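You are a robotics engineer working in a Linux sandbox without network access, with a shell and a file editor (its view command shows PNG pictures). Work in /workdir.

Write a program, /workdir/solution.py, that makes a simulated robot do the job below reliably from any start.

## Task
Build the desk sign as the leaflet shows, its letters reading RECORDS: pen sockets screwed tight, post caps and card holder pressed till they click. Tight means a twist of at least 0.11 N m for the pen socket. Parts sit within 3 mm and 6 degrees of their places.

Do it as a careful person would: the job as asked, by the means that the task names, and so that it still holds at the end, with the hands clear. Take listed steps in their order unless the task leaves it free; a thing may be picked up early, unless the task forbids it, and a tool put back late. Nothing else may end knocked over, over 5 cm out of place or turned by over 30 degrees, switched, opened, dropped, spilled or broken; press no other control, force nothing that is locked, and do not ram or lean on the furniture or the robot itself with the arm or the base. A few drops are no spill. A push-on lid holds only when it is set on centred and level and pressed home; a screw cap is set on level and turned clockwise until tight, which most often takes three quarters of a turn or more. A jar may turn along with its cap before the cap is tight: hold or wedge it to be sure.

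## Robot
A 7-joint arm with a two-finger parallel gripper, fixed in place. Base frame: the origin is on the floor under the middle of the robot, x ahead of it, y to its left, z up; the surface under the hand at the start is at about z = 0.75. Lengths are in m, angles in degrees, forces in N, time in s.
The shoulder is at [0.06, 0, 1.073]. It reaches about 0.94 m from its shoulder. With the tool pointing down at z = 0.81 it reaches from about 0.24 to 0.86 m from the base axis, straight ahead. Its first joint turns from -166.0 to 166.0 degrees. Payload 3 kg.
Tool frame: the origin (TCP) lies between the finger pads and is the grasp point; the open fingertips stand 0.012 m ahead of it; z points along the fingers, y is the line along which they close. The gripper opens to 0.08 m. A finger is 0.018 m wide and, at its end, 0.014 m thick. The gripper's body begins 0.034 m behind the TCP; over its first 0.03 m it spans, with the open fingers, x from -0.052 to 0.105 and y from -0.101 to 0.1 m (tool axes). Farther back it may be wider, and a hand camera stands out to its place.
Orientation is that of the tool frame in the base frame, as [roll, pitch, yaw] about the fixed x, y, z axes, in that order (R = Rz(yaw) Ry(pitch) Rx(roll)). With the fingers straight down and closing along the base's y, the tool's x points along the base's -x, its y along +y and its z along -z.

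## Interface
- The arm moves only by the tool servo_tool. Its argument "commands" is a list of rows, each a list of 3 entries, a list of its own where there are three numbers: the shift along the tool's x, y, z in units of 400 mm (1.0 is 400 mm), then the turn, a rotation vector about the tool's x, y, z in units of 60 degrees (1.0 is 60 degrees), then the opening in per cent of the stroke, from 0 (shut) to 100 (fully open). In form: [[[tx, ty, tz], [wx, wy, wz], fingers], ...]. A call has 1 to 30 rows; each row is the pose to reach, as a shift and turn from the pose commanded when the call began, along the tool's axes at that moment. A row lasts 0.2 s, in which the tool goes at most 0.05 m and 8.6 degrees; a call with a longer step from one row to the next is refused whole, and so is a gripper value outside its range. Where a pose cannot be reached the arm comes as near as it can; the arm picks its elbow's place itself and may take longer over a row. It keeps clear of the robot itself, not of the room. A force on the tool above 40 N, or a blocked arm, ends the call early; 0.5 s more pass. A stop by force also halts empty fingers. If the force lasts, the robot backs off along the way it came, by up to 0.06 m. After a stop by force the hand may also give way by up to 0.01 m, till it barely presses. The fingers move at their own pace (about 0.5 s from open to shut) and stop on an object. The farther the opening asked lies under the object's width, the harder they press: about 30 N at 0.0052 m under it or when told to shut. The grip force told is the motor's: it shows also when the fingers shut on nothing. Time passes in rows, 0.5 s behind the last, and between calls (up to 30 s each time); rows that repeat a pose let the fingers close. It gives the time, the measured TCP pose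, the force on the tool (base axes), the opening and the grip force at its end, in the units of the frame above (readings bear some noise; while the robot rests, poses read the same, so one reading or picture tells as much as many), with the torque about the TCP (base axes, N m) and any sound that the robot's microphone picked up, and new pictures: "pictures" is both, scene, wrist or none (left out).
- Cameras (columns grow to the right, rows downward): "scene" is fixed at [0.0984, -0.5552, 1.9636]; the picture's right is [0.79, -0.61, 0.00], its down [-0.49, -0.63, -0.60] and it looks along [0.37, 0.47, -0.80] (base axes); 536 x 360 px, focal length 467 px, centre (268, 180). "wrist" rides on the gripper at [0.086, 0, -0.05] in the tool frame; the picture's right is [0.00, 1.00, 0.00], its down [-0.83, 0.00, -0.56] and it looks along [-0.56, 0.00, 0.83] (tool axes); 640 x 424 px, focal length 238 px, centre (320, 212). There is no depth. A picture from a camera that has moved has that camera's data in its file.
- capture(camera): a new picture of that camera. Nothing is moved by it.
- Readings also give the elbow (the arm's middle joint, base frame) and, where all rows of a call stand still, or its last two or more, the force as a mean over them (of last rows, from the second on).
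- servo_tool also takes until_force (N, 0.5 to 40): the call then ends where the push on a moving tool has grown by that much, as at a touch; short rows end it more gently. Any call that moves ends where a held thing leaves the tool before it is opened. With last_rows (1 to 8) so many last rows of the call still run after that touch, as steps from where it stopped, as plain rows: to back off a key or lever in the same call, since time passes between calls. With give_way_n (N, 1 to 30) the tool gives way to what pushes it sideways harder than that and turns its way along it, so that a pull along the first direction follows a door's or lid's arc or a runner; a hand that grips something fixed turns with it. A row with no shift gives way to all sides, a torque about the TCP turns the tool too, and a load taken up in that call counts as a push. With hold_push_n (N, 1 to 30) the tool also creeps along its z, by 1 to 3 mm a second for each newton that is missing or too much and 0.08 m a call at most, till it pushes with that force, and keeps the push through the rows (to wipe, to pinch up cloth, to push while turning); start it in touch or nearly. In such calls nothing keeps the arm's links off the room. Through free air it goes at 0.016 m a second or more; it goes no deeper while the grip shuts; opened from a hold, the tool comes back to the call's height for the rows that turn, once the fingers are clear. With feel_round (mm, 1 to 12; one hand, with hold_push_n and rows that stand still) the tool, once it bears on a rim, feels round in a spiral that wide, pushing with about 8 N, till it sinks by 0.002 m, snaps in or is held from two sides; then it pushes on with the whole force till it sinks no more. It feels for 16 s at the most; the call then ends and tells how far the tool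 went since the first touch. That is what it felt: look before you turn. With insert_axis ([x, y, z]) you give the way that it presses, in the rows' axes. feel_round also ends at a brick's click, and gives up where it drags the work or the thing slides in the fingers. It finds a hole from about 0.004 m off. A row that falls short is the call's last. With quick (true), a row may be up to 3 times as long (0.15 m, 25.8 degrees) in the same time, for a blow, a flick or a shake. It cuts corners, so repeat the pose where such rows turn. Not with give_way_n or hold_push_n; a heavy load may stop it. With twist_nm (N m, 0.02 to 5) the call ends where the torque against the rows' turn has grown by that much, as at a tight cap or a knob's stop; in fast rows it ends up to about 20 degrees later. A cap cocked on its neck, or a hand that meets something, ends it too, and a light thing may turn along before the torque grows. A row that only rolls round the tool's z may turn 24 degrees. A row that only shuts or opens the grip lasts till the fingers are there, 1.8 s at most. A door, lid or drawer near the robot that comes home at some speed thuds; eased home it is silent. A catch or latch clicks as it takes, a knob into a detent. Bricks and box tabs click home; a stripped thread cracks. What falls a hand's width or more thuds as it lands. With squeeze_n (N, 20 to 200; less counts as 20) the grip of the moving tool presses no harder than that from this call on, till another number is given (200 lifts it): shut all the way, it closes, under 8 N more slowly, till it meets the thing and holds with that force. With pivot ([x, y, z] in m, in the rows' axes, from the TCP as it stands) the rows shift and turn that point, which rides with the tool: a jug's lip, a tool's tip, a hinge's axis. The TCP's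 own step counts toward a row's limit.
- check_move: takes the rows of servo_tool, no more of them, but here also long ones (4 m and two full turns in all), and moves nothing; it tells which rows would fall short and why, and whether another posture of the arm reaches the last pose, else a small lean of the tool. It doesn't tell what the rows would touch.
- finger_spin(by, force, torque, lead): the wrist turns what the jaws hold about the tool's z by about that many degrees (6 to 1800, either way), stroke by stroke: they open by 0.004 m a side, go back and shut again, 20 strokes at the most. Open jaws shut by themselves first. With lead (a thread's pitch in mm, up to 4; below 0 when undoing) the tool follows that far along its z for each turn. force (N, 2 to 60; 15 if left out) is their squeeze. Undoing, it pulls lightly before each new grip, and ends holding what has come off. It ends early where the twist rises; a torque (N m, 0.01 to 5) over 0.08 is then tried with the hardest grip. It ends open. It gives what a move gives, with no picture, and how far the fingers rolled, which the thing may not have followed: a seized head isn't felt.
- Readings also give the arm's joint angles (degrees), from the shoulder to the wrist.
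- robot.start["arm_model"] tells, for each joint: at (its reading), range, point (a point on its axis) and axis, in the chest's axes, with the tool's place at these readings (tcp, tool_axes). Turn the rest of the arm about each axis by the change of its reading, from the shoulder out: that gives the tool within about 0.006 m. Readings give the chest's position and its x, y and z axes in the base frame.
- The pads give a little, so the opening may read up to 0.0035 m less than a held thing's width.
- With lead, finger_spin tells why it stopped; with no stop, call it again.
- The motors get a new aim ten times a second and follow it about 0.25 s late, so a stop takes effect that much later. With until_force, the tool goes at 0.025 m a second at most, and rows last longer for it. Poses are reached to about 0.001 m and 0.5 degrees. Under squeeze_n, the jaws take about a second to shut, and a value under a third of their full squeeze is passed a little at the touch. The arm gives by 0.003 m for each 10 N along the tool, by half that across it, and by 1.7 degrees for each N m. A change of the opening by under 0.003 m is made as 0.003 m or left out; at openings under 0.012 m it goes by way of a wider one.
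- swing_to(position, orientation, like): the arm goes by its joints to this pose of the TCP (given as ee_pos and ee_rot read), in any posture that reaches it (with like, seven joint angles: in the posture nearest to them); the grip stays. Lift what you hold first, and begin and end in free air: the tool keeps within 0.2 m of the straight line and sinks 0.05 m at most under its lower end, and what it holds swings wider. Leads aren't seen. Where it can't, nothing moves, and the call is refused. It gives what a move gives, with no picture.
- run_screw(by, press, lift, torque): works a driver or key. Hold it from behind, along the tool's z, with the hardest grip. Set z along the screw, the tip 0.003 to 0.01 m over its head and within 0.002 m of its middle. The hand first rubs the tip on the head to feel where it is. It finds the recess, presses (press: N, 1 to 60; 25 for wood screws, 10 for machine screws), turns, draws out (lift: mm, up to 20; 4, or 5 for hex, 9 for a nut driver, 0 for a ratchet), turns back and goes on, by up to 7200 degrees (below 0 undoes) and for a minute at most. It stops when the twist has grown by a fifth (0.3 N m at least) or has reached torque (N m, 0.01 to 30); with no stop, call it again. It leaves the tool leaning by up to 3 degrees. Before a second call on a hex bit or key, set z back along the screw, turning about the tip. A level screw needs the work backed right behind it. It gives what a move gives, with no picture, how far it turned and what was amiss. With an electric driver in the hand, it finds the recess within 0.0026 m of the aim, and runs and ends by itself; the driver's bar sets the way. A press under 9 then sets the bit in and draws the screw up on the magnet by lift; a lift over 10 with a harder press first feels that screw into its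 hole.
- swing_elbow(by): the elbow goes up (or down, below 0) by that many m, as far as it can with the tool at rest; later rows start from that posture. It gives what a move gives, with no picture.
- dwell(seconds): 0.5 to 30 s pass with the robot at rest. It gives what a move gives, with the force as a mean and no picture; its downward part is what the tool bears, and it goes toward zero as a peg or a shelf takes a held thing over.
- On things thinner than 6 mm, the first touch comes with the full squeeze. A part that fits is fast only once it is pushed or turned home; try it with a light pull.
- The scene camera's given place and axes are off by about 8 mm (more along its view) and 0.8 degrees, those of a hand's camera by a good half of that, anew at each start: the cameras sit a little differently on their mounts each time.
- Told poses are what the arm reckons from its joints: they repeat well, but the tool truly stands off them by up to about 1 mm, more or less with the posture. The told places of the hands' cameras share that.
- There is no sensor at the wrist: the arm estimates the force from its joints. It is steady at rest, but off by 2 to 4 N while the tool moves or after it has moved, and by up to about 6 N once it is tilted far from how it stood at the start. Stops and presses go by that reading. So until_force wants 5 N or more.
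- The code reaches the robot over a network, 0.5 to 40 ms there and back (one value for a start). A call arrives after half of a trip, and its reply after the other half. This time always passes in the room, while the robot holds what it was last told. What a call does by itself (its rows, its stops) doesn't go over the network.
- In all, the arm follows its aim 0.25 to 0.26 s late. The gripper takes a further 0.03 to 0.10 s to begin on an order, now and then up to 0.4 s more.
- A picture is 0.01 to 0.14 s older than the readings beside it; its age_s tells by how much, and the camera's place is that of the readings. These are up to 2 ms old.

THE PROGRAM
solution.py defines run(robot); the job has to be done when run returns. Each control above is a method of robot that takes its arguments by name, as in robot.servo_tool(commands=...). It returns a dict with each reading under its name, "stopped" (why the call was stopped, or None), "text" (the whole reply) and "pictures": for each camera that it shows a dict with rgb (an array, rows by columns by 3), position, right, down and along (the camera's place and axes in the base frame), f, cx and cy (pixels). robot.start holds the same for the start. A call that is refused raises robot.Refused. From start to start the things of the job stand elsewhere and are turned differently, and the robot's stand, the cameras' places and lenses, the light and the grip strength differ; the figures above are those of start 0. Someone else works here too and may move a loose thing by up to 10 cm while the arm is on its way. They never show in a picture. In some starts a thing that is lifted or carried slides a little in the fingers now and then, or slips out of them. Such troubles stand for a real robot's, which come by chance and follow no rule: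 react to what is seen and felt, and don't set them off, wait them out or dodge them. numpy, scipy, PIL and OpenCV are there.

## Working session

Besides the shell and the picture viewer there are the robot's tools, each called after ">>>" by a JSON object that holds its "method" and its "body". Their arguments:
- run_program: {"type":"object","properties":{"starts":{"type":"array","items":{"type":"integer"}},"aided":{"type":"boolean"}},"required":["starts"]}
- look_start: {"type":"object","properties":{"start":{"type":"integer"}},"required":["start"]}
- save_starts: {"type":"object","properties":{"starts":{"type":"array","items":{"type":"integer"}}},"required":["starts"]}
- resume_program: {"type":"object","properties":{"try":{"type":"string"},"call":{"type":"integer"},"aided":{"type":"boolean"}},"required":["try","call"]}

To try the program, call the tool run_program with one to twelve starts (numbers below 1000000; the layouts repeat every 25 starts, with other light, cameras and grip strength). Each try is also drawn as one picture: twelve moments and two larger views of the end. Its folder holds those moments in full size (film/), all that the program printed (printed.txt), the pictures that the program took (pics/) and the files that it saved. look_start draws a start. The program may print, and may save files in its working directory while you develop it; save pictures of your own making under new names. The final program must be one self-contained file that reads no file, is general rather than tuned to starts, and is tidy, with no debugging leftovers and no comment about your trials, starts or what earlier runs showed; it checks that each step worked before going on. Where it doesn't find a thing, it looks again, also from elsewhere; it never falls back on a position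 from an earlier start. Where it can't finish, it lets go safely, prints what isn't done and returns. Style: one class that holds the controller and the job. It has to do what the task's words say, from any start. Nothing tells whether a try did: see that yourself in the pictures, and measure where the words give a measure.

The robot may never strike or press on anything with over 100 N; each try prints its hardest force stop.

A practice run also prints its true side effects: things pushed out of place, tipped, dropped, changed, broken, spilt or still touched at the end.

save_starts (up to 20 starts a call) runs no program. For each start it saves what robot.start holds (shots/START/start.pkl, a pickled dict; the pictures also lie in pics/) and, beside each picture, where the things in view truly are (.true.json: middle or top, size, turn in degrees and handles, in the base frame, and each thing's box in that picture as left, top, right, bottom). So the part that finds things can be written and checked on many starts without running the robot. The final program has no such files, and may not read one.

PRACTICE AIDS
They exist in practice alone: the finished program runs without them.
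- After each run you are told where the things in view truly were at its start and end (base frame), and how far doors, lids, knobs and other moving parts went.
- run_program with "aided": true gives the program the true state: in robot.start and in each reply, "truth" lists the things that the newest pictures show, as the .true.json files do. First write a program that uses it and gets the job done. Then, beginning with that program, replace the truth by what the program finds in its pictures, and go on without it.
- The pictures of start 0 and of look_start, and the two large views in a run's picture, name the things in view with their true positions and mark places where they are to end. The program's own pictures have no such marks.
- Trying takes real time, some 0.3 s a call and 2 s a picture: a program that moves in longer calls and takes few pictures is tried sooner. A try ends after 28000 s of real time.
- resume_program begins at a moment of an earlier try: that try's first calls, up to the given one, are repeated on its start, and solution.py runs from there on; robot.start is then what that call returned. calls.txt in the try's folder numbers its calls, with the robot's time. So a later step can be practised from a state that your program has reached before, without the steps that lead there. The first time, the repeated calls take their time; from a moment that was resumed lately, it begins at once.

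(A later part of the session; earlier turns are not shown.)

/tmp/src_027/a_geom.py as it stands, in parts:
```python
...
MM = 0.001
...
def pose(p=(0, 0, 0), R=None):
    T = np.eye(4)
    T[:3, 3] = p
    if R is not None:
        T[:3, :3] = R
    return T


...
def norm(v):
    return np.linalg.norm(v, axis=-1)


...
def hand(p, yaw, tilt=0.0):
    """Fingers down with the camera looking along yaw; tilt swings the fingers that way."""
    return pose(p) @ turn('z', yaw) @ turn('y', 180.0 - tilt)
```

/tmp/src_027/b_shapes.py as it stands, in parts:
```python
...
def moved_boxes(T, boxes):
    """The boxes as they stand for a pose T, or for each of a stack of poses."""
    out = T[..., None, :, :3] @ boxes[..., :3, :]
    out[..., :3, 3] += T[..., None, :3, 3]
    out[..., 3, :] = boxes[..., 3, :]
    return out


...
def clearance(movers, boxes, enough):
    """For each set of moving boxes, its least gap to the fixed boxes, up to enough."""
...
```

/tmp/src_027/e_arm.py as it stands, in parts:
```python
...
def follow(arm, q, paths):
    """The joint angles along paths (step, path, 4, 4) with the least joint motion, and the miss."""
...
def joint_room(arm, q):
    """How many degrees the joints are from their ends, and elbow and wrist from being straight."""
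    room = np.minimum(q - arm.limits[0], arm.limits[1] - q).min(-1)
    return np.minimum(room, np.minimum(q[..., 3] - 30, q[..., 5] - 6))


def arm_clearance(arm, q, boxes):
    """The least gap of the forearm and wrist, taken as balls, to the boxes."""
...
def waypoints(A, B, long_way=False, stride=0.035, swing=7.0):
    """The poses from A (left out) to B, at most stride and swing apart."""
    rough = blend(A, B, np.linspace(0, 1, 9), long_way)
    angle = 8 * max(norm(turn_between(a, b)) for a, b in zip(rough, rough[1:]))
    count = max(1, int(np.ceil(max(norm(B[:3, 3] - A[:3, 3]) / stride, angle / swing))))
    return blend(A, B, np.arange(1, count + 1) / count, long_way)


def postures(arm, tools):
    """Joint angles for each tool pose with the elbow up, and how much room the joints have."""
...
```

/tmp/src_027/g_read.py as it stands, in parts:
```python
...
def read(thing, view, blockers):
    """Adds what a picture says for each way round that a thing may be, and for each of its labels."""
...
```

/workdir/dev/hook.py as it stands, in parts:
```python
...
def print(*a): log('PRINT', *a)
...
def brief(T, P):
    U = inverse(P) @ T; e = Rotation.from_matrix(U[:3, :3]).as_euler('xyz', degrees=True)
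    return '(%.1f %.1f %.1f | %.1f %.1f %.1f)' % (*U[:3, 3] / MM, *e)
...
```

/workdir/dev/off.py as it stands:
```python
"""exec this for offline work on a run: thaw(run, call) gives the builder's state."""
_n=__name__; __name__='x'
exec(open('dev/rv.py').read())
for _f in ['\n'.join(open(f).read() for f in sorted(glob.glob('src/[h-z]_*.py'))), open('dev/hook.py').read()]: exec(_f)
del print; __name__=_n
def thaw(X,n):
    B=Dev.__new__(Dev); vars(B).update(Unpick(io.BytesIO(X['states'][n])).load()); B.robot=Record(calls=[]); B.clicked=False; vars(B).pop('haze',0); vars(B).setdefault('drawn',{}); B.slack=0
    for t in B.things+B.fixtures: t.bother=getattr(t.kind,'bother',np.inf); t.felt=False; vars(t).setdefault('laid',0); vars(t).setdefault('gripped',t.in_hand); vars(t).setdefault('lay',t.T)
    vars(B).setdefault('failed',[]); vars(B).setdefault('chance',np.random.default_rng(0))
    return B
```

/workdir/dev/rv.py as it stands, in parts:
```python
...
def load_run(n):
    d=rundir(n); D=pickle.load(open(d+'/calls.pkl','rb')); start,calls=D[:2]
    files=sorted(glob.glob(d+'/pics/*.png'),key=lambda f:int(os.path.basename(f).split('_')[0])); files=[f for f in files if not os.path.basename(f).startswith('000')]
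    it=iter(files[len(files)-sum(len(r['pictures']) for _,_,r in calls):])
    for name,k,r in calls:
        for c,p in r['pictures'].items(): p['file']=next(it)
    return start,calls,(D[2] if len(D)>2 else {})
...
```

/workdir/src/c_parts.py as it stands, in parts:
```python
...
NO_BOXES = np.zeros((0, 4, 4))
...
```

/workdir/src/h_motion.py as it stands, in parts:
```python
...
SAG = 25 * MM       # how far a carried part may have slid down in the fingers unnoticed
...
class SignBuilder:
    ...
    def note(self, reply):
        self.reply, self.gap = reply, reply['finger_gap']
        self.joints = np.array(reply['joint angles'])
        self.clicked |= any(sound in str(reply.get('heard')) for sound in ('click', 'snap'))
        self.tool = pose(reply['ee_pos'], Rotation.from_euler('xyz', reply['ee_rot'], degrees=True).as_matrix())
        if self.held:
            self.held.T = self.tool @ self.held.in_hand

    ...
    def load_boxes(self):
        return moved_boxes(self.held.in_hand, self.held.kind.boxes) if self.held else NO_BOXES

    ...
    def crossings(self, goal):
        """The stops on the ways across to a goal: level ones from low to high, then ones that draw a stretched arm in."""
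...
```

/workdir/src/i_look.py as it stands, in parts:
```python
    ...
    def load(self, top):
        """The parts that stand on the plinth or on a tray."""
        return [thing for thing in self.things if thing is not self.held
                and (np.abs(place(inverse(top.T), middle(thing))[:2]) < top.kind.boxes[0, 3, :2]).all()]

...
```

```bash
cd /workdir && cat > dev/t40.py <<'EOF'
exec(open('dev/off.py').read())
def why(B,goal):
    self=B
    print('from',brief(self.tool,np.eye(4)),'to',brief(goal,np.eye(4)),'q',self.joints, 'goal q',postures(self.arm,[goal]))
    world, movers, haze = self.world(), self.movers(), NO_BOXES
    if norm((goal - self.tool)[:2, 3]) > 0.12:
        movers, haze = np.vstack([movers, moved_boxes(pose(-SAG * self.tool[2, :3]), self.load_boxes())]), self.haze()
    for i,(stops, long_way) in enumerate(itertools.product(self.crossings(goal), (False, True))):
        if i%8>1 and i<48: continue
        legs = [(p, q, 2 * k == len(stops)) for k, (p, q) in enumerate(zip([self.tool, *stops], stops))]
        cl=[clearance(moved_boxes(waypoints(p, q, long_way and main, 0.015), movers), np.vstack([world, haze[:main]]), 8 * MM).min()/MM for p, q, main in legs[1:]]
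        path = [T for p, q, main in legs if not np.allclose(p, q, atol=1e-4) for T in waypoints(p, q, long_way and main)]
        trail, miss = follow(self.arm, [self.joints], np.array([*path, *waypoints(stops[-1], goal)])[:, None])
        room = joint_room(self.arm, np.vstack([self.joints, trail[:, 0]])); k=room.argmin()
        print(i,len(stops),long_way,'z',[round(T[2,3]*1000-750) for T in stops],'cl',np.round(cl),'miss %.4f'%miss[0],'room %.1f at %d/%d'%(room.min(),k,len(room)),np.round(trail[k-1,0]),'arm %.3f'%arm_clearance(self.arm, trail[:, 0], world).min())
if __name__=='__main__':
    s,c,X=load_run('028_start61'); B=thaw(X,458)
    why(B,B.site@hand((-.3548,-.0701,.08),89.8)); 
    B=thaw(X,462); why(B,B.site@hand((-.3548,-.0701,.08),-90.2)); 
    s,c,X=load_run('028_start55'); B=thaw(X,619)
    why(B,B.site@hand((.08,-.009,.22),90)); 
EOF
OMP_NUM_THREADS=1 python dev/t40.py 2>&1 | cut -c1-200; grep -n "def hand" -A8 src/a_geom.py
```

```text
from (578.5 61.3 859.9 | -180.0 -15.0 89.6) to (515.6 364.8 830.0 | 180.0 0.0 179.7) q [ 135.2  -23.8 -133.   133.9   -4.6   29.5   94.1] goal q (array([[ 3.86868940e+01,  2.73838922e+01,  5.13403759e
         1.19913138e+02, -6.10424887e-03,  3.27075114e+01,
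         3.89697420e+01]]), array([26.70751142]))
0 2 False z [110, 110] cl [8.] miss 0.0000 room -8.3 at 15/16 [ 172.  -40. -133.  117.  -44.   42.   67.] arm 0.121
1 2 True z [110, 110] cl [8.] miss 0.0000 room -273.6 at 39/41 [ 232.  -24. -194.  120.    9.   36.  393.] arm 0.129
8 2 False z [140, 140] cl [8.] miss 0.0000 room -7.6 at 17/18 [ 172.  -40. -132.  117.  -45.   43.   68.] arm 0.136
9 2 True z [140, 140] cl [8.] miss 0.0000 room -282.5 at 42/43 [ 214.  -27. -176.  120.   -4.   33.  401.] arm 0.136
16 2 False z [170, 170] cl [8.] miss 0.0000 room -7.2 at 19/20 [ 171.  -40. -132.  117.  -45.   43.   68.] arm 0.136
17 2 True z [170, 170] cl [8.] miss 0.0000 room -290.2 at 44/45 [ 201.  -29. -162.  120.  -15.   34.  409.] arm 0.136
24 2 False z [200, 200] cl [8.] miss 0.0000 room -7.0 at 21/22 [ 171.  -41. -132.  117.  -45.   43.   68.] arm 0.136
25 2 True z [200, 200] cl [8.] miss 0.0000 room -296.7 at 46/47 [ 190.  -31. -152.  119.  -25.   36.  416.] arm 0.136
32 2 False z [260, 260] cl [8.] miss 0.0000 room -7.0 at 25/26 [ 171.  -41. -132.  117.  -45.   43.   68.] arm 0.136
33 2 True z [260, 260] cl [8.] miss 0.0000 room -240.1 at 44/51 [110.  67. -96. 110.  67.  87. 359.] arm 0.136
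40 2 False z [350, 350] cl [8.] miss 0.0002 room -7.1 at 29/30 [ 171.  -40. -132.  117.  -45.   43.   68.] arm 0.136
41 2 True z [350, 350] cl [8.] miss 0.0001 room -238.8 at 46/55 [ 105.   74. -109.  102.   70.  104.  358.] arm 0.136
48 4 False z [200, 200, 200, 170] cl [8. 8. 8.] miss 0.0000 room -5.9 at 23/24 [ 170.  -41. -130.  117.  -47.   44.   69.] arm 0.136
49 4 True z [200, 200, 200, 170] cl [8. 8. 8.] miss 0.0000 room -294.8 at 49/50 [ 193.  -30. -155.  119.  -22.   35.  414.] arm 0.136
50 4 False z [200, 300, 300, 170] cl [8. 8. 8.] miss 0.0000 room -7.9 at 26/27 [ 172.  -40. -133.  117.  -44.   43.   68.] arm 0.136
51 4 True z [200, 300, 300, 170] cl [8. 8. 8.] miss 0.0000 room -242.7 at 45/53 [110.  60. -97. 108.  60.  87. 362.] arm 0.136
52 4 False z [200, 200, 200, 120] cl [8. 8. 8.] miss 0.0000 room -5.9 at 24/25 [ 170.  -41. -130.  117.  -47.   44.   69.] arm 0.136
53 4 True z [200, 200, 200, 120] cl [8. 8. 8.] miss 0.0000 room -294.8 at 50/51 [ 193.  -30. -155.  119.  -22.   35.  414.] arm 0.136
54 4 False z [200, 300, 300, 120] cl [8. 8. 8.] miss 0.0000 room -7.8 at 27/28 [ 172.  -40. -133.  117.  -44.   43.   68.] arm 0.136
55 4 True z [200, 300, 300, 120] cl [8. 8. 8.] miss 0.0000 room -242.7 at 45/54 [110.  60. -97. 108.  60.  87. 362.] arm 0.136
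56 4 False z [200, 200, 200, 80] cl [8. 8. 8.] miss 0.0000 room -5.9 at 24/25 [ 170.  -41. -130.  117.  -47.   44.   69.] arm 0.136
57 4 True z [200, 200, 200, 80] cl [8. 8. 8.] miss 0.0000 room -294.8 at 50/51 [ 193.  -30. -155.  119.  -22.   35.  414.] arm 0.136
58 4 False z [200, 300, 300, 80] cl [8. 8. 8.] miss 0.0000 room -7.9 at 27/28 [ 172.  -40. -133.  117.  -44.   43.   68.] arm 0.136
59 4 True z [200, 300, 300, 80] cl [8. 8. 8.] miss 0.0000 room -242.7 at 45/54 [110.  60. -97. 108.  60.  87. 362.] arm 0.136
60 4 False z [150, 200, 200, 170] cl [8. 8. 8.] miss 0.0000 room -7.4 at 22/23 [ 171.  -40. -132.  117.  -45.   43.   68.] arm 0.136
61 4 True z [150, 200, 200, 170] cl [8. 8. 8.] miss 0.0000 room -294.2 at 48/49 [ 194.  -30. -156.  119.  -21.   35.  413.] arm 0.136
62 4 False z [150, 300, 300, 170] cl [8. 8. 8.] miss 0.0000 room -8.8 at 27/28 [ 173.  -39. -134.  117.  -43.   42.   67.] arm 0.136
63 4 True z [150, 300, 300, 170] cl [8. 8. 8.] miss 0.0000 room -244.6 at 46/54 [111.  55. -94. 108.  56.  83. 364.] arm 0.136
64 4 False z [150, 200, 200, 120] cl [8. 8. 8.] miss 0.0000 room -7.4 at 23/24 [ 171.  -40. -132.  117.  -45.   43.   68.] arm 0.136
65 4 True z [150, 200, 200, 120] cl [8. 8. 8.] miss 0.0000 room -294.2 at 49/50 [ 194.  -30. -156.  119.  -21.   35.  413.] arm 0.136
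66 4 False z [150, 300, 300, 120] cl [8. 8. 8.] miss 0.0000 room -8.8 at 28/29 [ 173.  -39. -134.  117.  -43.   42.   67.] arm 0.136
67 4 True z [150, 300, 300, 120] cl [8. 8. 8.] miss 0.0000 room -244.6 at 46/55 [111.  55. -94. 108.  56.  83. 364.] arm 0.136
68 4 False z [150, 200, 200, 80] cl [8. 8. 8.] miss 0.0000 room -7.4 at 23/24 [ 171.  -40. -132.  117.  -45.   43.   68.] arm 0.136
69 4 True z [150, 200, 200, 80] cl [8. 8. 8.] miss 0.0000 room -294.2 at 49/50 [ 194.  -30. -156.  119.  -21.   35.  413.] arm 0.136
70 4 False z [150, 300, 300, 80] cl [8. 8. 8.] miss 0.0000 room -8.8 at 28/29 [ 173.  -39. -134.  117.  -43.   42.   67.] arm 0.136
71 4 True z [150, 300, 300, 80] cl [8. 8. 8.] miss 0.0000 room -244.6 at 46/55 [111.  55. -94. 108.  56.  83. 364.] arm 0.136
72 4 False z [110, 200, 200, 170] cl [8. 8. 8.] miss 0.0000 room -8.5 at 20/21 [ 172.  -39. -133.  117.  -44.   42.   67.] arm 0.136
73 4 True z [110, 200, 200, 170] cl [8. 8. 8.] miss 0.0000 room -293.8 at 46/47 [ 195.  -30. -156.  119.  -21.   35.  413.] arm 0.136
74 4 False z [110, 300, 300, 170] cl [8. 8. 8.] miss 0.0000 room -9.5 at 26/27 [ 173.  -39. -134.  117.  -42.   42.   67.] arm 0.136
75 4 True z [110, 300, 300, 170] cl [8. 8. 8.] miss 0.0000 room -246.7 at 45/53 [111.  50. -92. 109.  52.  80. 366.] arm 0.136
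76 4 False z [110, 200, 200, 120] cl [8. 8. 8.] miss 0.0000 room -8.5 at 21/22 [ 172.  -39. -133.  117.  -44.   42.   67.] arm 0.136
77 4 True z [110, 200, 200, 120] cl [8. 8. 8.] miss 0.0000 room -293.8 at 47/48 [ 195.  -30. -157.  119.  -20.   35.  413.] arm 0.136
78 4 False z [110, 300, 300, 120] cl [8. 8. 8.] miss 0.0000 room -9.5 at 27/28 [ 173.  -39. -134.  117.  -42.   42.   67.] arm 0.136
79 4 True z [110, 300, 300, 120] cl [8. 8. 8.] miss 0.0000 room -246.7 at 45/54 [111.  50. -92. 109.  52.  80. 366.] arm 0.136
80 4 False z [110, 200, 200, 80] cl [8. 8. 8.] miss 0.0000 room -8.5 at 21/22 [ 172.  -39. -133.  117.  -44.   42.   67.] arm 0.136
81 4 True z [110, 200, 200, 80] cl [8. 8. 8.] miss 0.0000 room -293.8 at 47/48 [ 195.  -30. -156.  119.  -21.   35.  413.] arm 0.136
82 4 False z [110, 300, 300, 80] cl [8. 8. 8.] miss 0.0000 room -9.5 at 27/28 [ 173.  -39. -134.  117.  -42.   42.   67.] arm 0.136
83 4 True z [110, 300, 300, 80] cl [8. 8. 8.] miss 0.0000 room -246.7 at 45/54 [111.  50. -92. 109.  52.  80. 366.] arm 0.136
from (384.7 11.3 999.7 | -179.8 0.3 179.6) to (515.6 364.8 830.0 | -180.0 -0.0 -0.3) q [ 157.9   39.  -154.1  163.1   19.5   54.2  -12.7] goal q (array([[ 3.86772595e+01,  2.73942665e+01,  3.12457400e
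         1.19894575e+02, -4.41274996e-03,  3.27157010e+01,
        -1.41043099e+02]]), array([26.71570103]))
0 2 False z [250, 250] cl [8.] miss 0.0000 room -66.7 at 26/32 [110.  49. -85. 112.  52.  72. 186.] arm 0.136
1 2 True z [250, 250] cl [8.] miss 0.0000 room -28.5 at 31/32 [ 193.  -31. -154.  119.  -23.   35. -126.] arm 0.136
8 2 False z [280, 280] cl [8.] miss 0.0000 room -66.0 at 27/34 [111.  51. -90. 110.  53.  78. 185.] arm 0.136
9 2 True z [280, 280] cl [8.] miss 0.0000 room -30.2 at 33/34 [ 194.  -30. -156.  119.  -21.   35. -127.] arm 0.136
16 2 False z [310, 310] cl [8.] miss 0.0000 room -65.5 at 28/36 [111.  54. -94. 108.  54.  83. 184.] arm 0.136
17 2 True z [310, 310] cl [8.] miss 0.0000 room -31.4 at 35/36 [ 195.  -30. -157.  119.  -20.   35. -128.] arm 0.136
24 2 False z [340, 340] cl [8.] miss 0.0000 room -65.1 at 29/38 [111.  55. -98. 105.  55.  88. 184.] arm 0.136
25 2 True z [340, 340] cl [8.] miss 0.0000 room -32.4 at 37/38 [ 196.  -30. -158.  119.  -19.   34. -128.] arm 0.136
32 2 False z [400, 400] cl [8.] miss 0.0000 room -65.0 at 31/42 [ 108.   57. -104.   98.   55.   97.  184.] arm 0.136
33 2 True z [400, 400] cl [8.] miss 0.0000 room -33.4 at 41/42 [ 197.  -29. -159.  119.  -18.   34. -129.] arm 0.136
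40 2 False z [490, 490] cl [8.] miss 0.0000 room -67.0 at 33/46 [ 101.   55. -109.   83.   55.  109.  186.] arm 0.136
41 2 True z [490, 490] cl [8.] miss 0.0000 room -33.2 at 45/46 [ 197.  -29. -159.  119.  -18.   34. -129.] arm 0.136
48 4 False z [340, 200, 200, 170] cl [8. 8. 8.] miss 0.0000 room -68.2 at 33/38 [106.  44. -76. 115.  49.  63. 187.] arm 0.136
49 4 True z [340, 200, 200, 170] cl [8. 8. 8.] miss 0.0000 room -24.2 at 37/38 [ 188.  -32. -150.  119.  -27.   36. -123.] arm 0.136
50 4 False z [340, 300, 300, 170] cl [8. 8. 8.] miss 0.0000 room -65.7 at 31/39 [111.  53. -93. 109.  54.  81. 185.] arm 0.136
51 4 True z [340, 300, 300, 170] cl [8. 8. 8.] miss 0.0000 room -31.0 at 38/39 [ 195.  -30. -157.  119.  -20.   35. -127.] arm 0.136
52 4 False z [340, 200, 200, 120] cl [8. 8. 8.] miss 0.0000 room -68.2 at 33/39 [106.  44. -76. 115.  49.  63. 187.] arm 0.136
53 4 True z [340, 200, 200, 120] cl [8. 8. 8.] miss 0.0000 room -24.3 at 38/39 [ 188.  -32. -150.  119.  -27.   36. -123.] arm 0.136
54 4 False z [340, 300, 300, 120] cl [8. 8. 8.] miss 0.0000 room -65.7 at 31/40 [111.  53. -93. 109.  54.  81. 185.] arm 0.136
55 4 True z [340, 300, 300, 120] cl [8. 8. 8.] miss 0.0000 room -31.0 at 39/40 [ 195.  -30. -157.  119.  -20.   35. -127.] arm 0.136
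56 4 False z [340, 200, 200, 80] cl [8. 8. 8.] miss 0.0000 room -68.2 at 33/39 [106.  44. -76. 115.  49.  63. 187.] arm 0.136
57 4 True z [340, 200, 200, 80] cl [8. 8. 8.] miss 0.0000 room -24.2 at 38/39 [ 188.  -32. -150.  119.  -27.   36. -123.] arm 0.136
58 4 False z [340, 300, 300, 80] cl [8. 8. 8.] miss 0.0000 room -65.7 at 31/40 [111.  53. -93. 109.  54.  81. 185.] arm 0.136
59 4 True z [340, 300, 300, 80] cl [8. 8. 8.] miss 0.0000 room -31.0 at 39/40 [ 195.  -30. -157.  119.  -20.   35. -127.] arm 0.136
60 4 False z [290, 200, 200, 170] cl [8. 8. 8.] miss 0.0000 room -68.3 at 31/36 [106.  44. -76. 115.  49.  63. 187.] arm 0.136
61 4 True z [290, 200, 200, 170] cl [8. 8. 8.] miss 0.0000 room -24.3 at 35/36 [ 188.  -32. -150.  119.  -27.   36. -123.] arm 0.136
62 4 False z [290, 300, 300, 170] cl [8. 8. 8.] miss 0.0000 room -65.7 at 29/37 [111.  53. -93. 109.  54.  81. 185.] arm 0.136
63 4 True z [290, 300, 300, 170] cl [8. 8. 8.] miss 0.0000 room -31.0 at 36/37 [ 195.  -30. -157.  119.  -20.   35. -127.] arm 0.136
64 4 False z [290, 200, 200, 120] cl [8. 8. 8.] miss 0.0000 room -68.3 at 31/37 [106.  44. -76. 115.  49.  63. 187.] arm 0.136
65 4 True z [290, 200, 200, 120] cl [8. 8. 8.] miss 0.0000 room -24.3 at 36/37 [ 188.  -32. -150.  119.  -27.   36. -123.] arm 0.136
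66 4 False z [290, 300, 300, 120] cl [8. 8. 8.] miss 0.0000 room -65.7 at 29/38 [111.  53. -93. 109.  54.  81. 185.] arm 0.136
67 4 True z [290, 300, 300, 120] cl [8. 8. 8.] miss 0.0000 room -31.0 at 37/38 [ 195.  -30. -157.  119.  -20.   35. -127.] arm 0.136
68 4 False z [290, 200, 200, 80] cl [8. 8. 8.] miss 0.0000 room -68.3 at 31/37 [106.  44. -76. 115.  49.  63. 187.] arm 0.136
69 4 True z [290, 200, 200, 80] cl [8. 8. 8.] miss 0.0000 room -24.3 at 36/37 [ 188.  -32. -150.  119.  -27.   36. -123.] arm 0.136
70 4 False z [290, 300, 300, 80] cl [8. 8. 8.] miss 0.0000 room -65.7 at 29/38 [111.  53. -93. 109.  54.  81. 185.] arm 0.136
71 4 True z [290, 300, 300, 80] cl [8. 8. 8.] miss 0.0000 room -31.0 at 37/38 [ 195.  -30. -157.  119.  -20.   35. -127.] arm 0.136
72 4 False z [250, 200, 200, 170] cl [8. 8. 8.] miss 0.0000 room -68.3 at 28/33 [106.  44. -76. 115.  49.  63. 187.] arm 0.136
73 4 True z [250, 200, 200, 170] cl [8. 8. 8.] miss 0.0000 room -24.4 at 32/33 [ 188.  -32. -150.  119.  -27.   36. -123.] arm 0.136
74 4 False z [250, 300, 300, 170] cl [8. 8. 8.] miss 0.0000 room -65.7 at 28/36 [111.  53. -93. 109.  54.  81. 185.] arm 0.136
75 4 True z [250, 300, 300, 170] cl [8. 8. 8.] miss 0.0000 room -31.0 at 35/36 [ 195.  -30. -157.  119.  -20.   35. -127.] arm 0.136
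76 4 False z [250, 200, 200, 120] cl [8. 8. 8.] miss 0.0000 room -68.3 at 28/34 [106.  44. -76. 115.  49.  63. 187.] arm 0.136
77 4 True z [250, 200, 200, 120] cl [8. 8. 8.] miss 0.0000 room -24.4 at 33/34 [ 188.  -32. -150.  119.  -26.   36. -123.] arm 0.136
78 4 False z [250, 300, 300, 120] cl [8. 8. 8.] miss 0.0000 room -65.7 at 28/37 [111.  53. -93. 109.  54.  81. 185.] arm 0.136
79 4 True z [250, 300, 300, 120] cl [8. 8. 8.] miss 0.0000 room -31.0 at 36/37 [ 195.  -30. -157.  119.  -20.   35. -127.] arm 0.136
80 4 False z [250, 200, 200, 80] cl [8. 8. 8.] miss 0.0000 room -68.3 at 28/34 [106.  44. -76. 115.  49.  63. 187.] arm 0.136
81 4 True z [250, 200, 200, 80] cl [8. 8. 8.] miss 0.0000 room -24.4 at 33/34 [ 188.  -32. -150.  119.  -27.   36. -123.] arm 0.136
82 4 False z [250, 300, 300, 80] cl [8. 8. 8.] miss 0.0000 room -65.7 at 28/37 [111.  53. -93. 109.  54.  81. 185.] arm 0.136
83 4 True z [250, 300, 300, 80] cl [8. 8. 8.] miss 0.0000 room -31.0 at 36/37 [ 195.  -30. -157.  119.  -20.   35. -127.] arm 0.136
from (690.2 -469.0 917.6 | -175.0 -3.2 134.5) to (675.8 -120.0 970.0 | 180.0 0.0 179.8) q [-27.5  64.9 -20.5  39.8  14.2  81.1   5.5] goal q (array([[-1.10364720e+01,  1.95444043e+01,  4.73456457e-03,
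         1.07637201e+02, -6.01228114e-03,  5.28227547e+01,
        -1.08939342e+01]]), array([46.82275471]))
0 2 False z [220, 220] cl [-4.] miss 0.4624 room -83.8 at 12/14 [-26. 106. -26. -54.  30. 122.  -1.] arm 0.063
1 2 True z [220, 220] cl [-7.] miss 0.0020 room -199.1 at 48/49 [ 50.  50. -76. 104.  52.  70. 318.] arm 0.159
8 2 False z [250, 250] cl [-4.] miss 0.0083 room -84.0 at 14/15 [-21. 108. -18. -54.  20. 123.  -4.] arm 0.051
9 2 True z [250, 250] cl [-6.] miss 0.0083 room -204.9 at 48/50 [ 48.  40. -70. 104.  41.  67. 324.] arm 0.161
16 2 False z [280, 280] cl [1.] miss 0.0144 room -84.0 at 16/17 [-19. 108. -15. -54.  17. 124.  -5.] arm 0.047
17 2 True z [280, 280] cl [1.] miss 0.0165 room -224.2 at 49/52 [ -3. 100.  14. -50. -18. 128. 343.] arm 0.048
24 2 False z [310, 310] cl [8.] miss 0.0265 room -84.0 at 18/19 [-19. 109. -14. -54.  16. 124.  -5.] arm 0.046
25 2 True z [310, 310] cl [8.] miss 0.0511 room -224.1 at 50/54 [ -3.  96.  14. -48. -19. 130. 343.] arm 0.048
32 2 False z [370, 370] cl [8.] miss 0.2802 room -7.1 at 2/22 [-31.  68. -19.  23.  13.  94.   7.] arm 0.167
33 2 True z [370, 370] cl [8.] miss 0.3429 room -224.4 at 51/57 [ -4.  87.  14. -42. -19. 133. 343.] arm 0.049
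40 2 False z [460, 460] cl [8.] miss 0.6498 room -24.2 at 7/27 [-46.  78.  -5.   6.   8. 130.  13.] arm 0.165
41 2 True z [460, 460] cl [8.] miss 0.6711 room -228.3 at 55/62 [  1.  12. -13.  87.   3.  81. 347.] arm 0.140
48 4 False z [258, 200, 200, 310] cl [ 8. -1.  8.] miss 0.0086 room -86.4 at 14/25 [-31. 111. -19. -56.  21. 122.   3.] arm 0.036
49 4 True z [258, 200, 200, 310] cl [ 8. -1.  8.] miss 0.0086 room -219.7 at 57/61 [  3.  94.  26. -48. -33. 128. 339.] arm 0.028
50 4 False z [258, 300, 300, 310] cl [8. 8. 8.] miss 0.0086 room -83.9 at 21/22 [-23. 107. -21. -54.  24. 123.  -3.] arm 0.055
51 4 True z [258, 300, 300, 310] cl [8. 8. 8.] miss 0.0086 room -219.2 at 54/58 [  3.  94.  27. -48. -35. 128. 338.] arm 0.070
52 4 False z [258, 200, 200, 260] cl [ 8. -1.  8.] miss 0.0086 room -86.4 at 14/22 [-31. 111. -19. -56.  21. 122.   3.] arm 0.036
53 4 True z [258, 200, 200, 260] cl [ 8. -1.  8.] miss 0.0086 room -219.4 at 53/58 [  5. 108.  28. -55. -31. 120. 338.] arm 0.028
54 4 False z [258, 300, 300, 260] cl [8. 8. 8.] miss 0.0086 room -83.9 at 21/22 [-23. 107. -21. -54.  24. 123.  -3.] arm 0.055
55 4 True z [258, 300, 300, 260] cl [8. 8. 8.] miss 0.0086 room -219.1 at 53/58 [  4.  95.  27. -48. -35. 127. 338.] arm 0.070
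56 4 False z [258, 200, 200, 220] cl [ 8. -1.  8.] miss 0.0086 room -86.4 at 14/20 [-31. 111. -19. -56.  21. 122.   3.] arm 0.036
57 4 True z [258, 200, 200, 220] cl [ 8. -1.  8.] miss 0.0086 room -219.4 at 53/56 [  5. 108.  28. -55. -31. 120. 338.] arm 0.028
58 4 False z [258, 300, 300, 220] cl [8. 8. 8.] miss 0.0086 room -83.9 at 20/22 [-23. 107. -21. -54.  24. 123.  -3.] arm 0.055
59 4 True z [258, 300, 300, 220] cl [8. 8. 8.] miss 0.0086 room -219.1 at 53/58 [  4.  95.  27. -48. -35. 127. 338.] arm 0.070
60 4 False z [208, 200, 200, 310] cl [ 8. -1.  8.] miss 0.1065 room 2.0 at 2/23 [-29.  66. -20.  32.  14.  88.   6.] arm 0.153
61 4 True z [208, 200, 200, 310] cl [ 8. -1.  8.] miss 0.1065 room -200.5 at 55/59 [ 52.  49. -85.  98.  50.  81. 320.] arm 0.153
62 4 False z [208, 300, 300, 310] cl [8. 8. 8.] miss 0.0392 room 2.0 at 2/21 [-29.  66. -20.  32.  14.  88.   6.] arm 0.153
63 4 True z [208, 300, 300, 310] cl [8. 8. 8.] miss 0.0392 room -208.3 at 53/57 [ 49.  35. -73. 100.  35.  72. 327.] arm 0.153
64 4 False z [208, 200, 200, 260] cl [ 8. -1.  8.] miss 0.1065 room 2.0 at 2/20 [-29.  66. -20.  32.  14.  88.   6.] arm 0.153
65 4 True z [208, 200, 200, 260] cl [ 8. -1.  8.] miss 0.1065 room -198.9 at 53/56 [ 52.  51. -81. 102.  53.  76. 318.] arm 0.153
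66 4 False z [208, 300, 300, 260] cl [8. 8. 8.] miss 0.0392 room 2.0 at 2/21 [-29.  66. -20.  32.  14.  88.   6.] arm 0.153
67 4 True z [208, 300, 300, 260] cl [8. 8. 8.] miss 0.0392 room -207.9 at 52/57 [ 48.  35. -72. 100.  35.  71. 327.] arm 0.153
68 4 False z [208, 200, 200, 220] cl [ 8. -1.  8.] miss 0.1065 room 2.0 at 2/18 [-29.  66. -20.  32.  14.  88.   6.] arm 0.153
69 4 True z [208, 200, 200, 220] cl [ 8. -1.  8.] miss 0.1065 room -197.6 at 53/54 [ 51.  54. -78. 104.  56.  73. 317.] arm 0.153
70 4 False z [208, 300, 300, 220] cl [8. 8. 8.] miss 0.0392 room 2.0 at 2/21 [-29.  66. -20.  32.  14.  88.   6.] arm 0.153
71 4 True z [208, 300, 300, 220] cl [8. 8. 8.] miss 0.0392 room -207.9 at 52/57 [ 48.  35. -72. 100.  35.  71. 327.] arm 0.153
72 4 False z [168, 200, 200, 310] cl [-9. -1.  8.] miss 0.0273 room 9.8 at 0/21 [  1.  20. -13. 108.   5.  53. -14.] arm 0.135
73 4 True z [168, 200, 200, 310] cl [-9. -1.  8.] miss 0.0273 room -203.1 at 53/57 [ 52.  44. -81.  99.  44.  78. 322.] arm 0.135
74 4 False z [168, 300, 300, 310] cl [-2.  8.  8.] miss 0.0019 room 9.8 at 0/20 [  0.  20. -12. 108.   5.  53. -14.] arm 0.151
75 4 True z [168, 300, 300, 310] cl [-2.  8.  8.] miss 0.0019 room -211.8 at 52/56 [ 45.  30. -67. 100.  29.  70. 331.] arm 0.151
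76 4 False z [168, 200, 200, 260] cl [-9. -1.  8.] miss 0.0273 room 9.8 at 0/18 [  1.  20. -13. 108.   5.  53. -14.] arm 0.135
77 4 True z [168, 200, 200, 260] cl [-9. -1.  8.] miss 0.0273 room -201.3 at 51/54 [ 51.  46. -78. 102.  48.  73. 320.] arm 0.135
78 4 False z [168, 300, 300, 260] cl [-2.  8.  8.] miss 0.0019 room 9.8 at 0/20 [  0.  20. -12. 108.   5.  53. -14.] arm 0.151
79 4 True z [168, 300, 300, 260] cl [-2.  8.  8.] miss 0.0019 room -211.4 at 51/56 [ 45.  30. -66. 101.  30.  69. 330.] arm 0.151
80 4 False z [168, 200, 200, 220] cl [-9. -1.  8.] miss 0.0273 room 9.8 at 0/16 [  1.  20. -13. 108.   5.  53. -14.] arm 0.135
81 4 True z [168, 200, 200, 220] cl [-9. -1.  8.] miss 0.0273 room -199.9 at 51/52 [ 49.  48. -74. 104.  51.  69. 319.] arm 0.135
82 4 False z [168, 300, 300, 220] cl [-2.  8.  8.] miss 0.0019 room 9.8 at 0/20 [  0.  20. -12. 108.   5.  53. -14.] arm 0.151
83 4 True z [168, 300, 300, 220] cl [-2.  8.  8.] miss 0.0019 room -211.4 at 51/56 [ 45.  30. -66. 101.  30.  69. 330.] arm 0.151
90:def hand(p, yaw, tilt=0.0):
91-    """Fingers down with the camera looking along yaw; tilt swings the fingers that way."""
92-    return pose(p) @ turn('z', yaw) @ turn('y', 180.0 - tilt)
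93-
```

```bash
cd /workdir && for r in 53 61; do n=$(grep -n "shut on nothing" runs/028_start$r/log.txt | head -1 | cut -d: -f1); sed -n "$((n-16)),$((n+8))p" runs/028_start$r/log.txt | cut -c1-210; echo =====; done; grep -c "shut on nothing" runs/02[5-8]*/log.txt | grep -v ":0"
```

```text
   hold #86 0.83 [-0.2 0.1 -0.8 | -0.0 -0.4 -0.1]
     #87 servo_ until_for=9 z 44.0 F [-2.3, -0.3, -1.2] gap 21.7  
     #88 servo_ until_for=6 z 39.5 F [-1.3, 0.6, 0.8] gap 21.7 row 11: touch 
   refit #91 pen socket 0.53 (399.7 -219.9 0.0 | -0.0 0.0 -165.0) [0.1 0.1 0.0 | 0.0 0.0 0.0] [ 2.1 -4.6]
STEP #91 0 pen socket  
  TAKE #91 pen socket   (399.7 -219.9 0.0 | -0.0 0.0 -165.0) tool (399.7 -219.9 32.0 | -180.0 -0.0 30.0) open 28 cost 0.1 home cpu 21
   refit #95 pen socket 0.67 (399.9 -219.7 0.0 | -0.0 -0.0 -165.0) [0.2 0.2 0.0 | -0.0 0.0 0.0] [ 2.5 -5. ]
     #97 servo_ until_for=9 z 32.6 F [-0.6, 0.4, -0.3] gap 36.5  
   refit #98 pen socket 0.59 (400.4 -219.5 0.0 | -0.0 -0.0 -165.0) [0.5 0.2 0.0 | -0.0 0.0 -0.0] [ 2.9 -5.4]
  OVER #101
     #105 servo_ until_for=9 z 79.9 F [-0.2, 1.5, -1.2] gap 22.8  
   hold #107 0.74 [-0.0 -0.0 -0.1 | 0.0 -0.5 -0.0]
   follow #107 plinth 0.51 [-0.0 0.1 -0.0 | 0.0 -0.0 -0.0]
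   seat [0.0 -0.1 0.0 | -0.0 -0.0 0.0]
     #110 servo_ until_for=7 z 60.5 F [-2.1, 3.2, -9.1] gap 22.4 row 7: touch 
   inserted #110 [-0.3 -0.7 4.7 | -0.1 0.3 0.0]
     #111 finger by=1080 force=15 torque=0.16 lead=1.25 z 73.0 F [-1.1, 0.0, -0.8] gap 0.0 the grip shut on nothing {'fingers rolled': 50.0, 'strokes': 1}
   follow #114 plinth 0.72 [0.8 -0.1 -0.0 | -0.0 0.0 0.0]
  FORGET #114 pen socket (76.8 -6.1 24.0 | 0.0 -0.0 0.0)
PRINT the pen socket did not take the thread
STEP #116 0 pen socket  
   follow #124 plinth 0.64 [-0.1 -0.4 -0.0 | 0.0 -0.0 0.0]
   follow #124 tray 0.67 [0.7 -0.3 -0.0 | -0.0 0.0 0.2]
   follow #124 tray 0.78 [0.6 -0.2 -0.0 | -0.0 -0.0 -0.1]
  FOUND #124 pen socket 0.72 (84.2 0.4 34.9 | 90.0 -0.0 111.5)
=====
   hold #156 0.90 [-0.1 0.0 -0.2 | -0.1 1.0 -0.1]
     #157 servo_ until_for=9 z 44.7 F [-0.5, -1.8, 1.3] gap 21.5  
     #158 servo_ until_for=6 z 41.7 F [-0.5, -2.3, 2.3] gap 21.5 row 9: touch 
   refit #161 pen socket 0.52 (-400.8 -220.7 -0.0 | 0.0 0.0 150.1) [-0.5 -0.5 -0.0 | 0.0 -0.0 0.0] [ 1.9 -2.7]
STEP #161 1 pen socket  
  TAKE #161 pen socket   (-400.8 -220.7 -0.0 | 0.0 0.0 150.1) tool (-400.8 -220.7 32.0 | -180.0 0.0 150.1) open 28 cost 0.2 home cpu 32
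   refit #164 pen socket 0.62 (-400.6 -220.7 -0.0 | 0.0 0.0 150.1) [0.2 -0.0 0.0 | -0.0 -0.0 0.0] [ 2.7 -3.1]
     #166 servo_ until_for=9 z 31.9 F [2.1, -1.8, 0.5] gap 36.4  
   refit #167 pen socket 0.69 (-400.7 -220.7 -0.0 | 0.0 0.0 150.1) [-0.1 0.0 -0.0 | -0.0 -0.0 -0.0] [ 3.  -3.6]
  OVER #169
     #174 servo_ until_for=9 z 78.8 F [0.3, -1.5, 0.6] gap 22.7  
   hold #175 0.70 [0.1 0.1 0.1 | -0.2 -0.7 -0.0]
   follow #175 plinth 0.49 [0.4 -0.2 -0.0 | 0.0 -0.0 0.0]
   seat [0.0 0.0 -0.0 | 0.0 0.0 -0.0]
     #178 servo_ until_for=7 z 61.2 F [2.1, 2.2, -8.9] gap 22.6 row 7: touch 
   inserted #178 [-0.3 0.2 5.1 | 0.0 -0.1 0.1]
     #179 finger by=1080 force=15 torque=0.16 lead=1.25 z 72.2 F [-0.3, -0.3, 0.8] gap 0.0 the grip shut on nothing {'fingers rolled': 50.0, 'strokes': 1}
   follow #182 plinth 0.79 [0.7 -0.2 0.0 | 0.0 0.0 0.1]
  FORGET #182 pen socket (131.1 -7.0 24.0 | 0.0 -0.0 -0.2)
PRINT the pen socket did not take the thread
STEP #184 1 pen socket  
   follow #193 plinth 0.61 [-0.1 0.0 0.0 | -0.0 0.0 -0.2]
   follow #193 tray 0.00 [0.0 0.0 0.0 | 0.0 0.0 0.0]
   follow #193 tray 0.61 [-1.3 -0.3 -0.0 | -0.0 -0.0 -0.2]
  FOUND #193 pen socket 0.58 (223.6 -29.2 10.9 | 90.0 0.0 -172.2)
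=====
runs/028_start53/log.txt:1
runs/028_start61/log.txt:1
```

```bash
cd /workdir && cat > dev/t41.py <<'EOF'
import pickle,glob,numpy as np,sys,types
exec(open('dev/off.py').read())
out=[]
for d in sorted(glob.glob('runs/02[5-8]_*')):
    try: s,c=pickle.load(open(d+'/calls.pkl','rb'))[:2]
    except Exception as e: continue
    q=np.array([r['joint angles'] for n,k,r in c if 'joint angles' in r])
    out.append('%s:%d'%(d[6:].replace('_start','/'),np.abs(q[:,2]).max()))
print(' '.join(out))
EOF
python dev/t41.py
```

```text
25/25:58 25/27:53 25/28:56 25/29:51 25/30:52 25/31:63 25/33:63 25/34:154 25/35:41 25/36:52 25/38:53 25/40:76 26/26:41 26/32:49 26/37:36 26/39:54 26/41:55 26/42:46 26/43:57 26/44:64 26/45:27 26/46:36 26/60:49 26/65:41 27/47:60 27/48:155 27/49:50 27/51:62 27/57:67 27/62:66 27/64:65 27/66:54 27/67:52 27/68:54 27/69:65 27/85:53 28/50:61 28/52:63 28/53:61 28/54:60 28/55:61 28/56:90 28/58:121 28/59:51 28/61:160 28/63:56 28/70:64 28/71:57
```

```bash
cd /workdir && grep -h -B3 "finger by=1080" runs/02[678]*/log.txt | grep -A2 "until_for=7\|feel_r" | grep -v "^--" | cut -c1-150 | awk '/until_for=7/{a=$5" F "$7$8$9" gap "$11} /inserted/{b=$3" "$4" "$5} /finger by/{print a, b, $0}' | sed 's/finger by=1080 force=15 torque=0.16 lead=1.25//; s/  */ /g' | cut -c1-110 | sort -k5,5 | awk 'NR%2==0' | head -50
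```

```text
60.3 F [0.6,-0.3,1.9] gap 21.8 [-0.3 -0.2 4.9 #249 z 58.3 F [1.5, 0.2, 0.9] gap 34.8 {'fingers rolled': 970.0,
61.8 F [1.5,1.5,-1.5] gap 21.8 [-0.6 0.1 5.6 #168 z 59.5 F [2.0, 2.8, -0.7] gap 35.0 {'fingers rolled': 1080.0
60.1 F [-2.6,-1.9,1.0] gap 21.9 [-0.0 0.2 4.1 #126 z 57.3 F [-3.1, 2.0, 0.0] gap 34.9 {'fingers rolled': 1080.
61.2 F [-1.2,0.2,2.1] gap 21.9 [-0.6 -0.2 5.2 #196 z 57.4 F [-1.3, 0.1, 0.1] gap 34.9 {'fingers rolled': 1080.
62.3 F [1.0,1.7,-0.8] gap 21.9 [-0.5 -2.7 6.1 #217 z 58.0 F [-0.2, -0.1, 0.0] gap 35.0 {'fingers rolled': 1080
60.4 F [1.2,1.1,-1.4] gap 22.0 [-0.1 0.3 4.9 #198 z 59.6 F [2.1, -0.5, -2.0] gap 35.0 {'fingers rolled': 1080.
61.0 F [0.2,-0.3,-0.4] gap 22.0 [-0.5 0.1 4.4 #175 z 59.2 F [0.3, 0.2, -0.2] gap 35.0 {'fingers rolled': 960.0
61.3 F [1.1,0.9,-1.2] gap 22.0 [-0.2 -2.4 5.7 #120 z 59.8 F [1.8, -0.3, -2.2] gap 35.0 {'fingers rolled': 960.
61.1 F [0.5,-0.7,3.2] gap 22.1 [-1.2 -0.8 5.0 #159 z 57.1 F [-0.7, -0.3, 0.9] gap 34.8 {'fingers rolled': 961.
60.4 F [0.8,1.4,1.2] gap 22.4 [-0.3 -0.2 4.2 #107 z 56.5 F [-1.0, 0.8, 0.7] gap 35.2 {'fingers rolled': 1080.0
60.6 F [-0.8,1.4,-0.4] gap 22.4 [0.0 -0.4 4.7 #112 z 58.4 F [0.2, 0.3, -0.9] gap 36.0 {'fingers rolled': 940.0
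61.0 F [-0.2,0.4,-0.1] gap 22.4 [-0.2 -2.3 4.5 #170 z 59.1 F [-0.1, -0.2, -1.9] gap 35.7 {'fingers rolled': 10
60.1 F [-0.1,-1.0,1.1] gap 22.6 [-0.3 -0.0 3.9 #106 z 56.8 F [0.7, -1.7, 0.4] gap 35.9 {'fingers rolled': 1080
61.2 F [2.1,2.2,-8.9] gap 22.6 [-0.3 0.2 5.1 #179 z 72.2 F [-0.3, -0.3, 0.8] gap 0.0 the grip shut on nothing 
60.7 F [1.8,1.8,-0.9] gap 22.7 [-0.1 0.2 4.6 #194 z 58.7 F [0.9, 0.1, -1.5] gap 36.2 {'fingers rolled': 1080.0
60.3 F [1.0,0.0,1.0] gap 22.8 [-0.3 -0.1 4.4 #233 z 58.0 F [-0.4, -1.2, -0.9] gap 36.5 {'fingers rolled': 950.
60.7 F [1.7,0.1,0.2] gap 22.8 [0.1 -0.1 4.6 #122 z 57.9 F [-0.1, 1.3, 1.1] gap 36.0 {'fingers rolled': 1080.0,
60.9 F [-7.4,0.7,3.9] gap 22.8 [-0.6 -6.5 4.8 #115 z 58.3 F [0.2, 1.9, 0.8] gap 35.9 {'fingers rolled': 1080.0
52.4 F [0.4,0.9,0.3] gap 22.9 [-0.2 -0.4 4.3 #110 z 52.2 F [0.6, -1.1, 0.0] gap 36.4 {'fingers rolled': 960.0,
59.9 F [-0.5,-2.1,0.3] gap 22.9 [-0.4 0.1 4.4 #230 z 58.2 F [0.3, -0.8, -1.9] gap 35.8 {'fingers rolled': 960.
60.7 F [1.2,-0.7,2.1] gap 22.9 [-0.6 -0.3 4.6 #252 z 59.5 F [-0.6, -0.9, -0.4] gap 36.7 {'fingers rolled': 950
60.4 F [-0.2,0.0,1.9] gap 23.0 [-0.1 -0.0 4.7 #123 z 58.8 F [-2.0, 1.0, 1.9] gap 36.0 {'fingers rolled': 950.0
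60.6 F [0.3,-1.7,0.4] gap 23.0 [-0.3 0.3 4.7 #190 z 59.0 F [-0.8, -0.8, -1.0] gap 36.6 {'fingers rolled': 1080
59.8 F [-0.4,1.8,1.5] gap 23.2 [-0.2 -0.6 4.5 #170 z 59.3 F [-0.1, 1.4, 1.7] gap 36.0 {'fingers rolled': 960.0
```

```bash
cd /workdir && cat > dev/t42.py <<'EOF'
exec(open('dev/off.py').read())
s,c,X=load_run(sys.argv[1])
for n in range(int(sys.argv[2]),int(sys.argv[3])+1):
    name,k,r=c[n-1]
    if name=='capture': print(n,'capture'); continue
    T=pose(r['ee_pos'],Rotation.from_euler('xyz',r['ee_rot'],degrees=True).as_matrix())
    print(n,name[:6],len(k.get('commands',[])),{a:b for a,b in k.items() if a not in('commands','insert_axis')},brief(T,X['plinth']),'F',r['ft_force'],'M',r['torque'],'gap',r['finger_gap'],r['finger_force'],r.get('heard') or '',(r['stopped'] or '')[:60])
if len(sys.argv)>4: print(c[int(sys.argv[4])-1][2]['text'])
EOF
python dev/t42.py 028_start53 97 113 111;python dev/t42.py 028_start61 166 180; python dev/rv.py 028_start53 half=45 size=400 cols=3 dots=0 98 107 114
```

```text
97 servo_ 9 {'until_force': 9} (401.6 -220.0 32.6 | -179.9 -0.0 29.9) F [-0.6, 0.4, -0.3] M [-0.09, -0.17, -0.05] gap 0.0365 0.0  
98 capture
99 servo_ 2 {} (400.0 -219.6 32.0 | -179.9 -0.0 30.4) F [-0.7, 0.3, -0.8] M [-0.17, -0.2, -0.09] gap 0.0365 0.0  
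100 servo_ 2 {'squeeze_n': 200} (400.0 -219.6 31.9 | -179.9 -0.0 30.4) F [-0.9, 0.3, -0.8] M [-0.14, -0.22, -0.09] gap 0.0228 34.7  
101 servo_ 3 {} (399.5 -219.7 46.2 | -179.9 -0.0 30.4) F [-0.3, -0.1, -2.1] M [-0.11, -0.08, -0.01] gap 0.0228 35.0  
102 servo_ 23 {} (213.8 -95.5 147.6 | -179.9 -0.4 -99.6) F [-1.0, 0.7, -1.2] M [-0.12, -0.23, -0.03] gap 0.0228 34.4  
103 servo_ 15 {} (75.8 -6.0 149.1 | 179.9 -0.0 165.5) F [-0.1, -0.2, -2.3] M [-0.02, -0.13, -0.09] gap 0.0228 35.2  
104 servo_ 3 {} (76.4 -6.1 103.4 | 180.0 -0.0 164.5) F [-0.5, 1.1, -1.2] M [0.09, -0.09, 0.01] gap 0.0228 34.6  
105 servo_ 7 {'until_force': 9} (76.6 -6.0 79.9 | 180.0 -0.0 165.0) F [-0.2, 1.5, -1.2] M [0.04, -0.04, -0.11] gap 0.0228 34.9  
106 servo_ 2 {} (76.3 -6.2 78.4 | 180.0 -0.0 165.0) F [-0.6, 3.6, -1.2] M [-0.15, -0.06, -0.17] gap 0.0228 35.3  
107 capture
108 servo_ 2 {} (75.4 -6.8 68.6 | 179.7 -0.4 165.0) F [-1.1, 0.5, -1.1] M [0.02, -0.06, -0.05] gap 0.0228 34.8  
109 servo_ 2 {} (76.9 -5.9 68.8 | -179.9 -0.7 165.0) F [-0.1, -0.6, -2.1] M [0.19, 0.03, -0.12] gap 0.0228 35.1  
110 servo_ 10 {'until_force': 7} (76.2 -6.8 60.5 | -179.8 -0.7 165.0) F [-2.1, 3.2, -9.1] M [-0.34, -0.27, 0.02] gap 0.0224 35.1  stopped in row 7: the force on the tool changed by as much a
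111 finger 0 {'by': 1080, 'force': 15, 'torque': 0.16, 'lead': 1.25} (78.7 -5.9 73.0 | -179.8 -0.4 -65.2) F [-1.1, 0.0, -0.8] M [-0.02, -0.23, -0.22] gap 0.0 6.7  the grip shut on nothing
112 servo_ 7 {} (78.6 -6.3 122.7 | -179.8 -0.4 -65.2) F [-0.2, 1.3, 0.6] M [-0.08, -0.02, -0.25] gap 0.0 7.1  
113 servo_ 8 {} (0.0 -23.3 200.5 | -179.8 0.0 -89.8) F [-0.5, 1.3, -1.3] M [-0.13, -0.25, -0.11] gap 0.0802 0.0  
time_s: 193.8
ee_pos: [0.5792, -0.119, 0.823]
ee_rot: [-179.8, -0.4, -155.2]
ft_force: [-1.1, 0.0, -0.8]
mean force: [-1.06, -0.08, -0.78]
torque: [-0.02, -0.23, -0.22]
finger_gap: 0.0
finger_force: 6.7
joint angles: [-10.1, 22.3, -2.6, 130.5, 1.2, 27.5, -38.4]
elbow: [0.2531, -0.038, 1.3341]
chest position: [-0.0001, -0.0001, 1.0731]
chest axes: [[1.0, 0.0, 0.0], [0.0, 1.0, 0.0], [0.0, 0.0, 1.0]]
fingers rolled: 50.0
strokes: 1
stopped: the grip shut on nothing
166 servo_ 9 {'until_force': 9} (-401.0 -220.7 31.9 | -179.9 0.1 150.0) F [2.1, -1.8, 0.5] M [0.05, 0.14, 0.03] gap 0.0364 0.1  
167 capture
168 servo_ 2 {'squeeze_n': 200} (-401.0 -220.6 32.0 | -179.9 0.1 150.0) F [2.5, -1.7, 0.7] M [0.06, 0.16, 0.03] gap 0.0227 42.7  
169 servo_ 3 {} (-400.5 -220.8 45.7 | -179.9 0.1 150.0) F [0.7, -0.2, -0.4] M [-0.07, 0.16, 0.16] gap 0.0227 43.2  
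170 servo_ 23 {} (-199.4 -140.0 149.8 | -179.6 -0.2 18.8) F [0.8, -1.0, -0.4] M [0.0, 0.05, 0.18] gap 0.0227 43.4  
171 servo_ 23 {} (35.0 -45.3 147.9 | -179.9 -0.3 -133.1) F [-0.9, -1.3, -0.4] M [-0.01, 0.13, 0.11] gap 0.0227 43.5  
172 servo_ 10 {} (129.7 -7.6 150.0 | 179.9 0.2 164.8) F [0.1, -0.7, -1.5] M [0.0, 0.11, -0.01] gap 0.0227 42.6  
173 servo_ 3 {} (130.2 -6.3 103.5 | 179.9 0.2 164.9) F [1.0, -1.9, 0.6] M [0.14, 0.25, 0.07] gap 0.0227 43.1  
174 servo_ 7 {'until_force': 9} (129.6 -6.8 78.8 | -180.0 0.2 164.4) F [0.3, -1.5, 0.6] M [0.09, 0.01, 0.12] gap 0.0227 43.1  
175 capture
176 servo_ 2 {} (129.6 -7.2 69.5 | -179.9 -0.5 164.9) F [0.4, -0.9, 0.1] M [0.01, 0.1, 0.08] gap 0.0227 42.9  
177 servo_ 2 {} (131.0 -6.6 68.7 | -179.4 -0.8 164.9) F [0.9, -0.8, -0.3] M [-0.02, 0.15, 0.03] gap 0.0227 43.4  
178 servo_ 10 {'until_force': 7} (130.1 -6.8 61.2 | -179.8 -0.5 164.9) F [2.1, 2.2, -8.9] M [-0.35, -0.01, 0.16] gap 0.0226 43.2  stopped in row 7: the force on the tool changed by as much a
179 finger 0 {'by': 1080, 'force': 15, 'torque': 0.16, 'lead': 1.25} (134.5 -8.0 72.2 | -180.0 -0.3 -65.4) F [-0.3, -0.3, 0.8] M [-0.12, -0.04, 0.16] gap 0.0 0.1  the grip shut on nothing
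180 servo_ 7 {} (134.5 -8.7 122.3 | -180.0 -0.3 -65.4) F [-1.1, -1.7, -1.4] M [0.15, 0.01, 0.08] gap 0.0 0.1  
```

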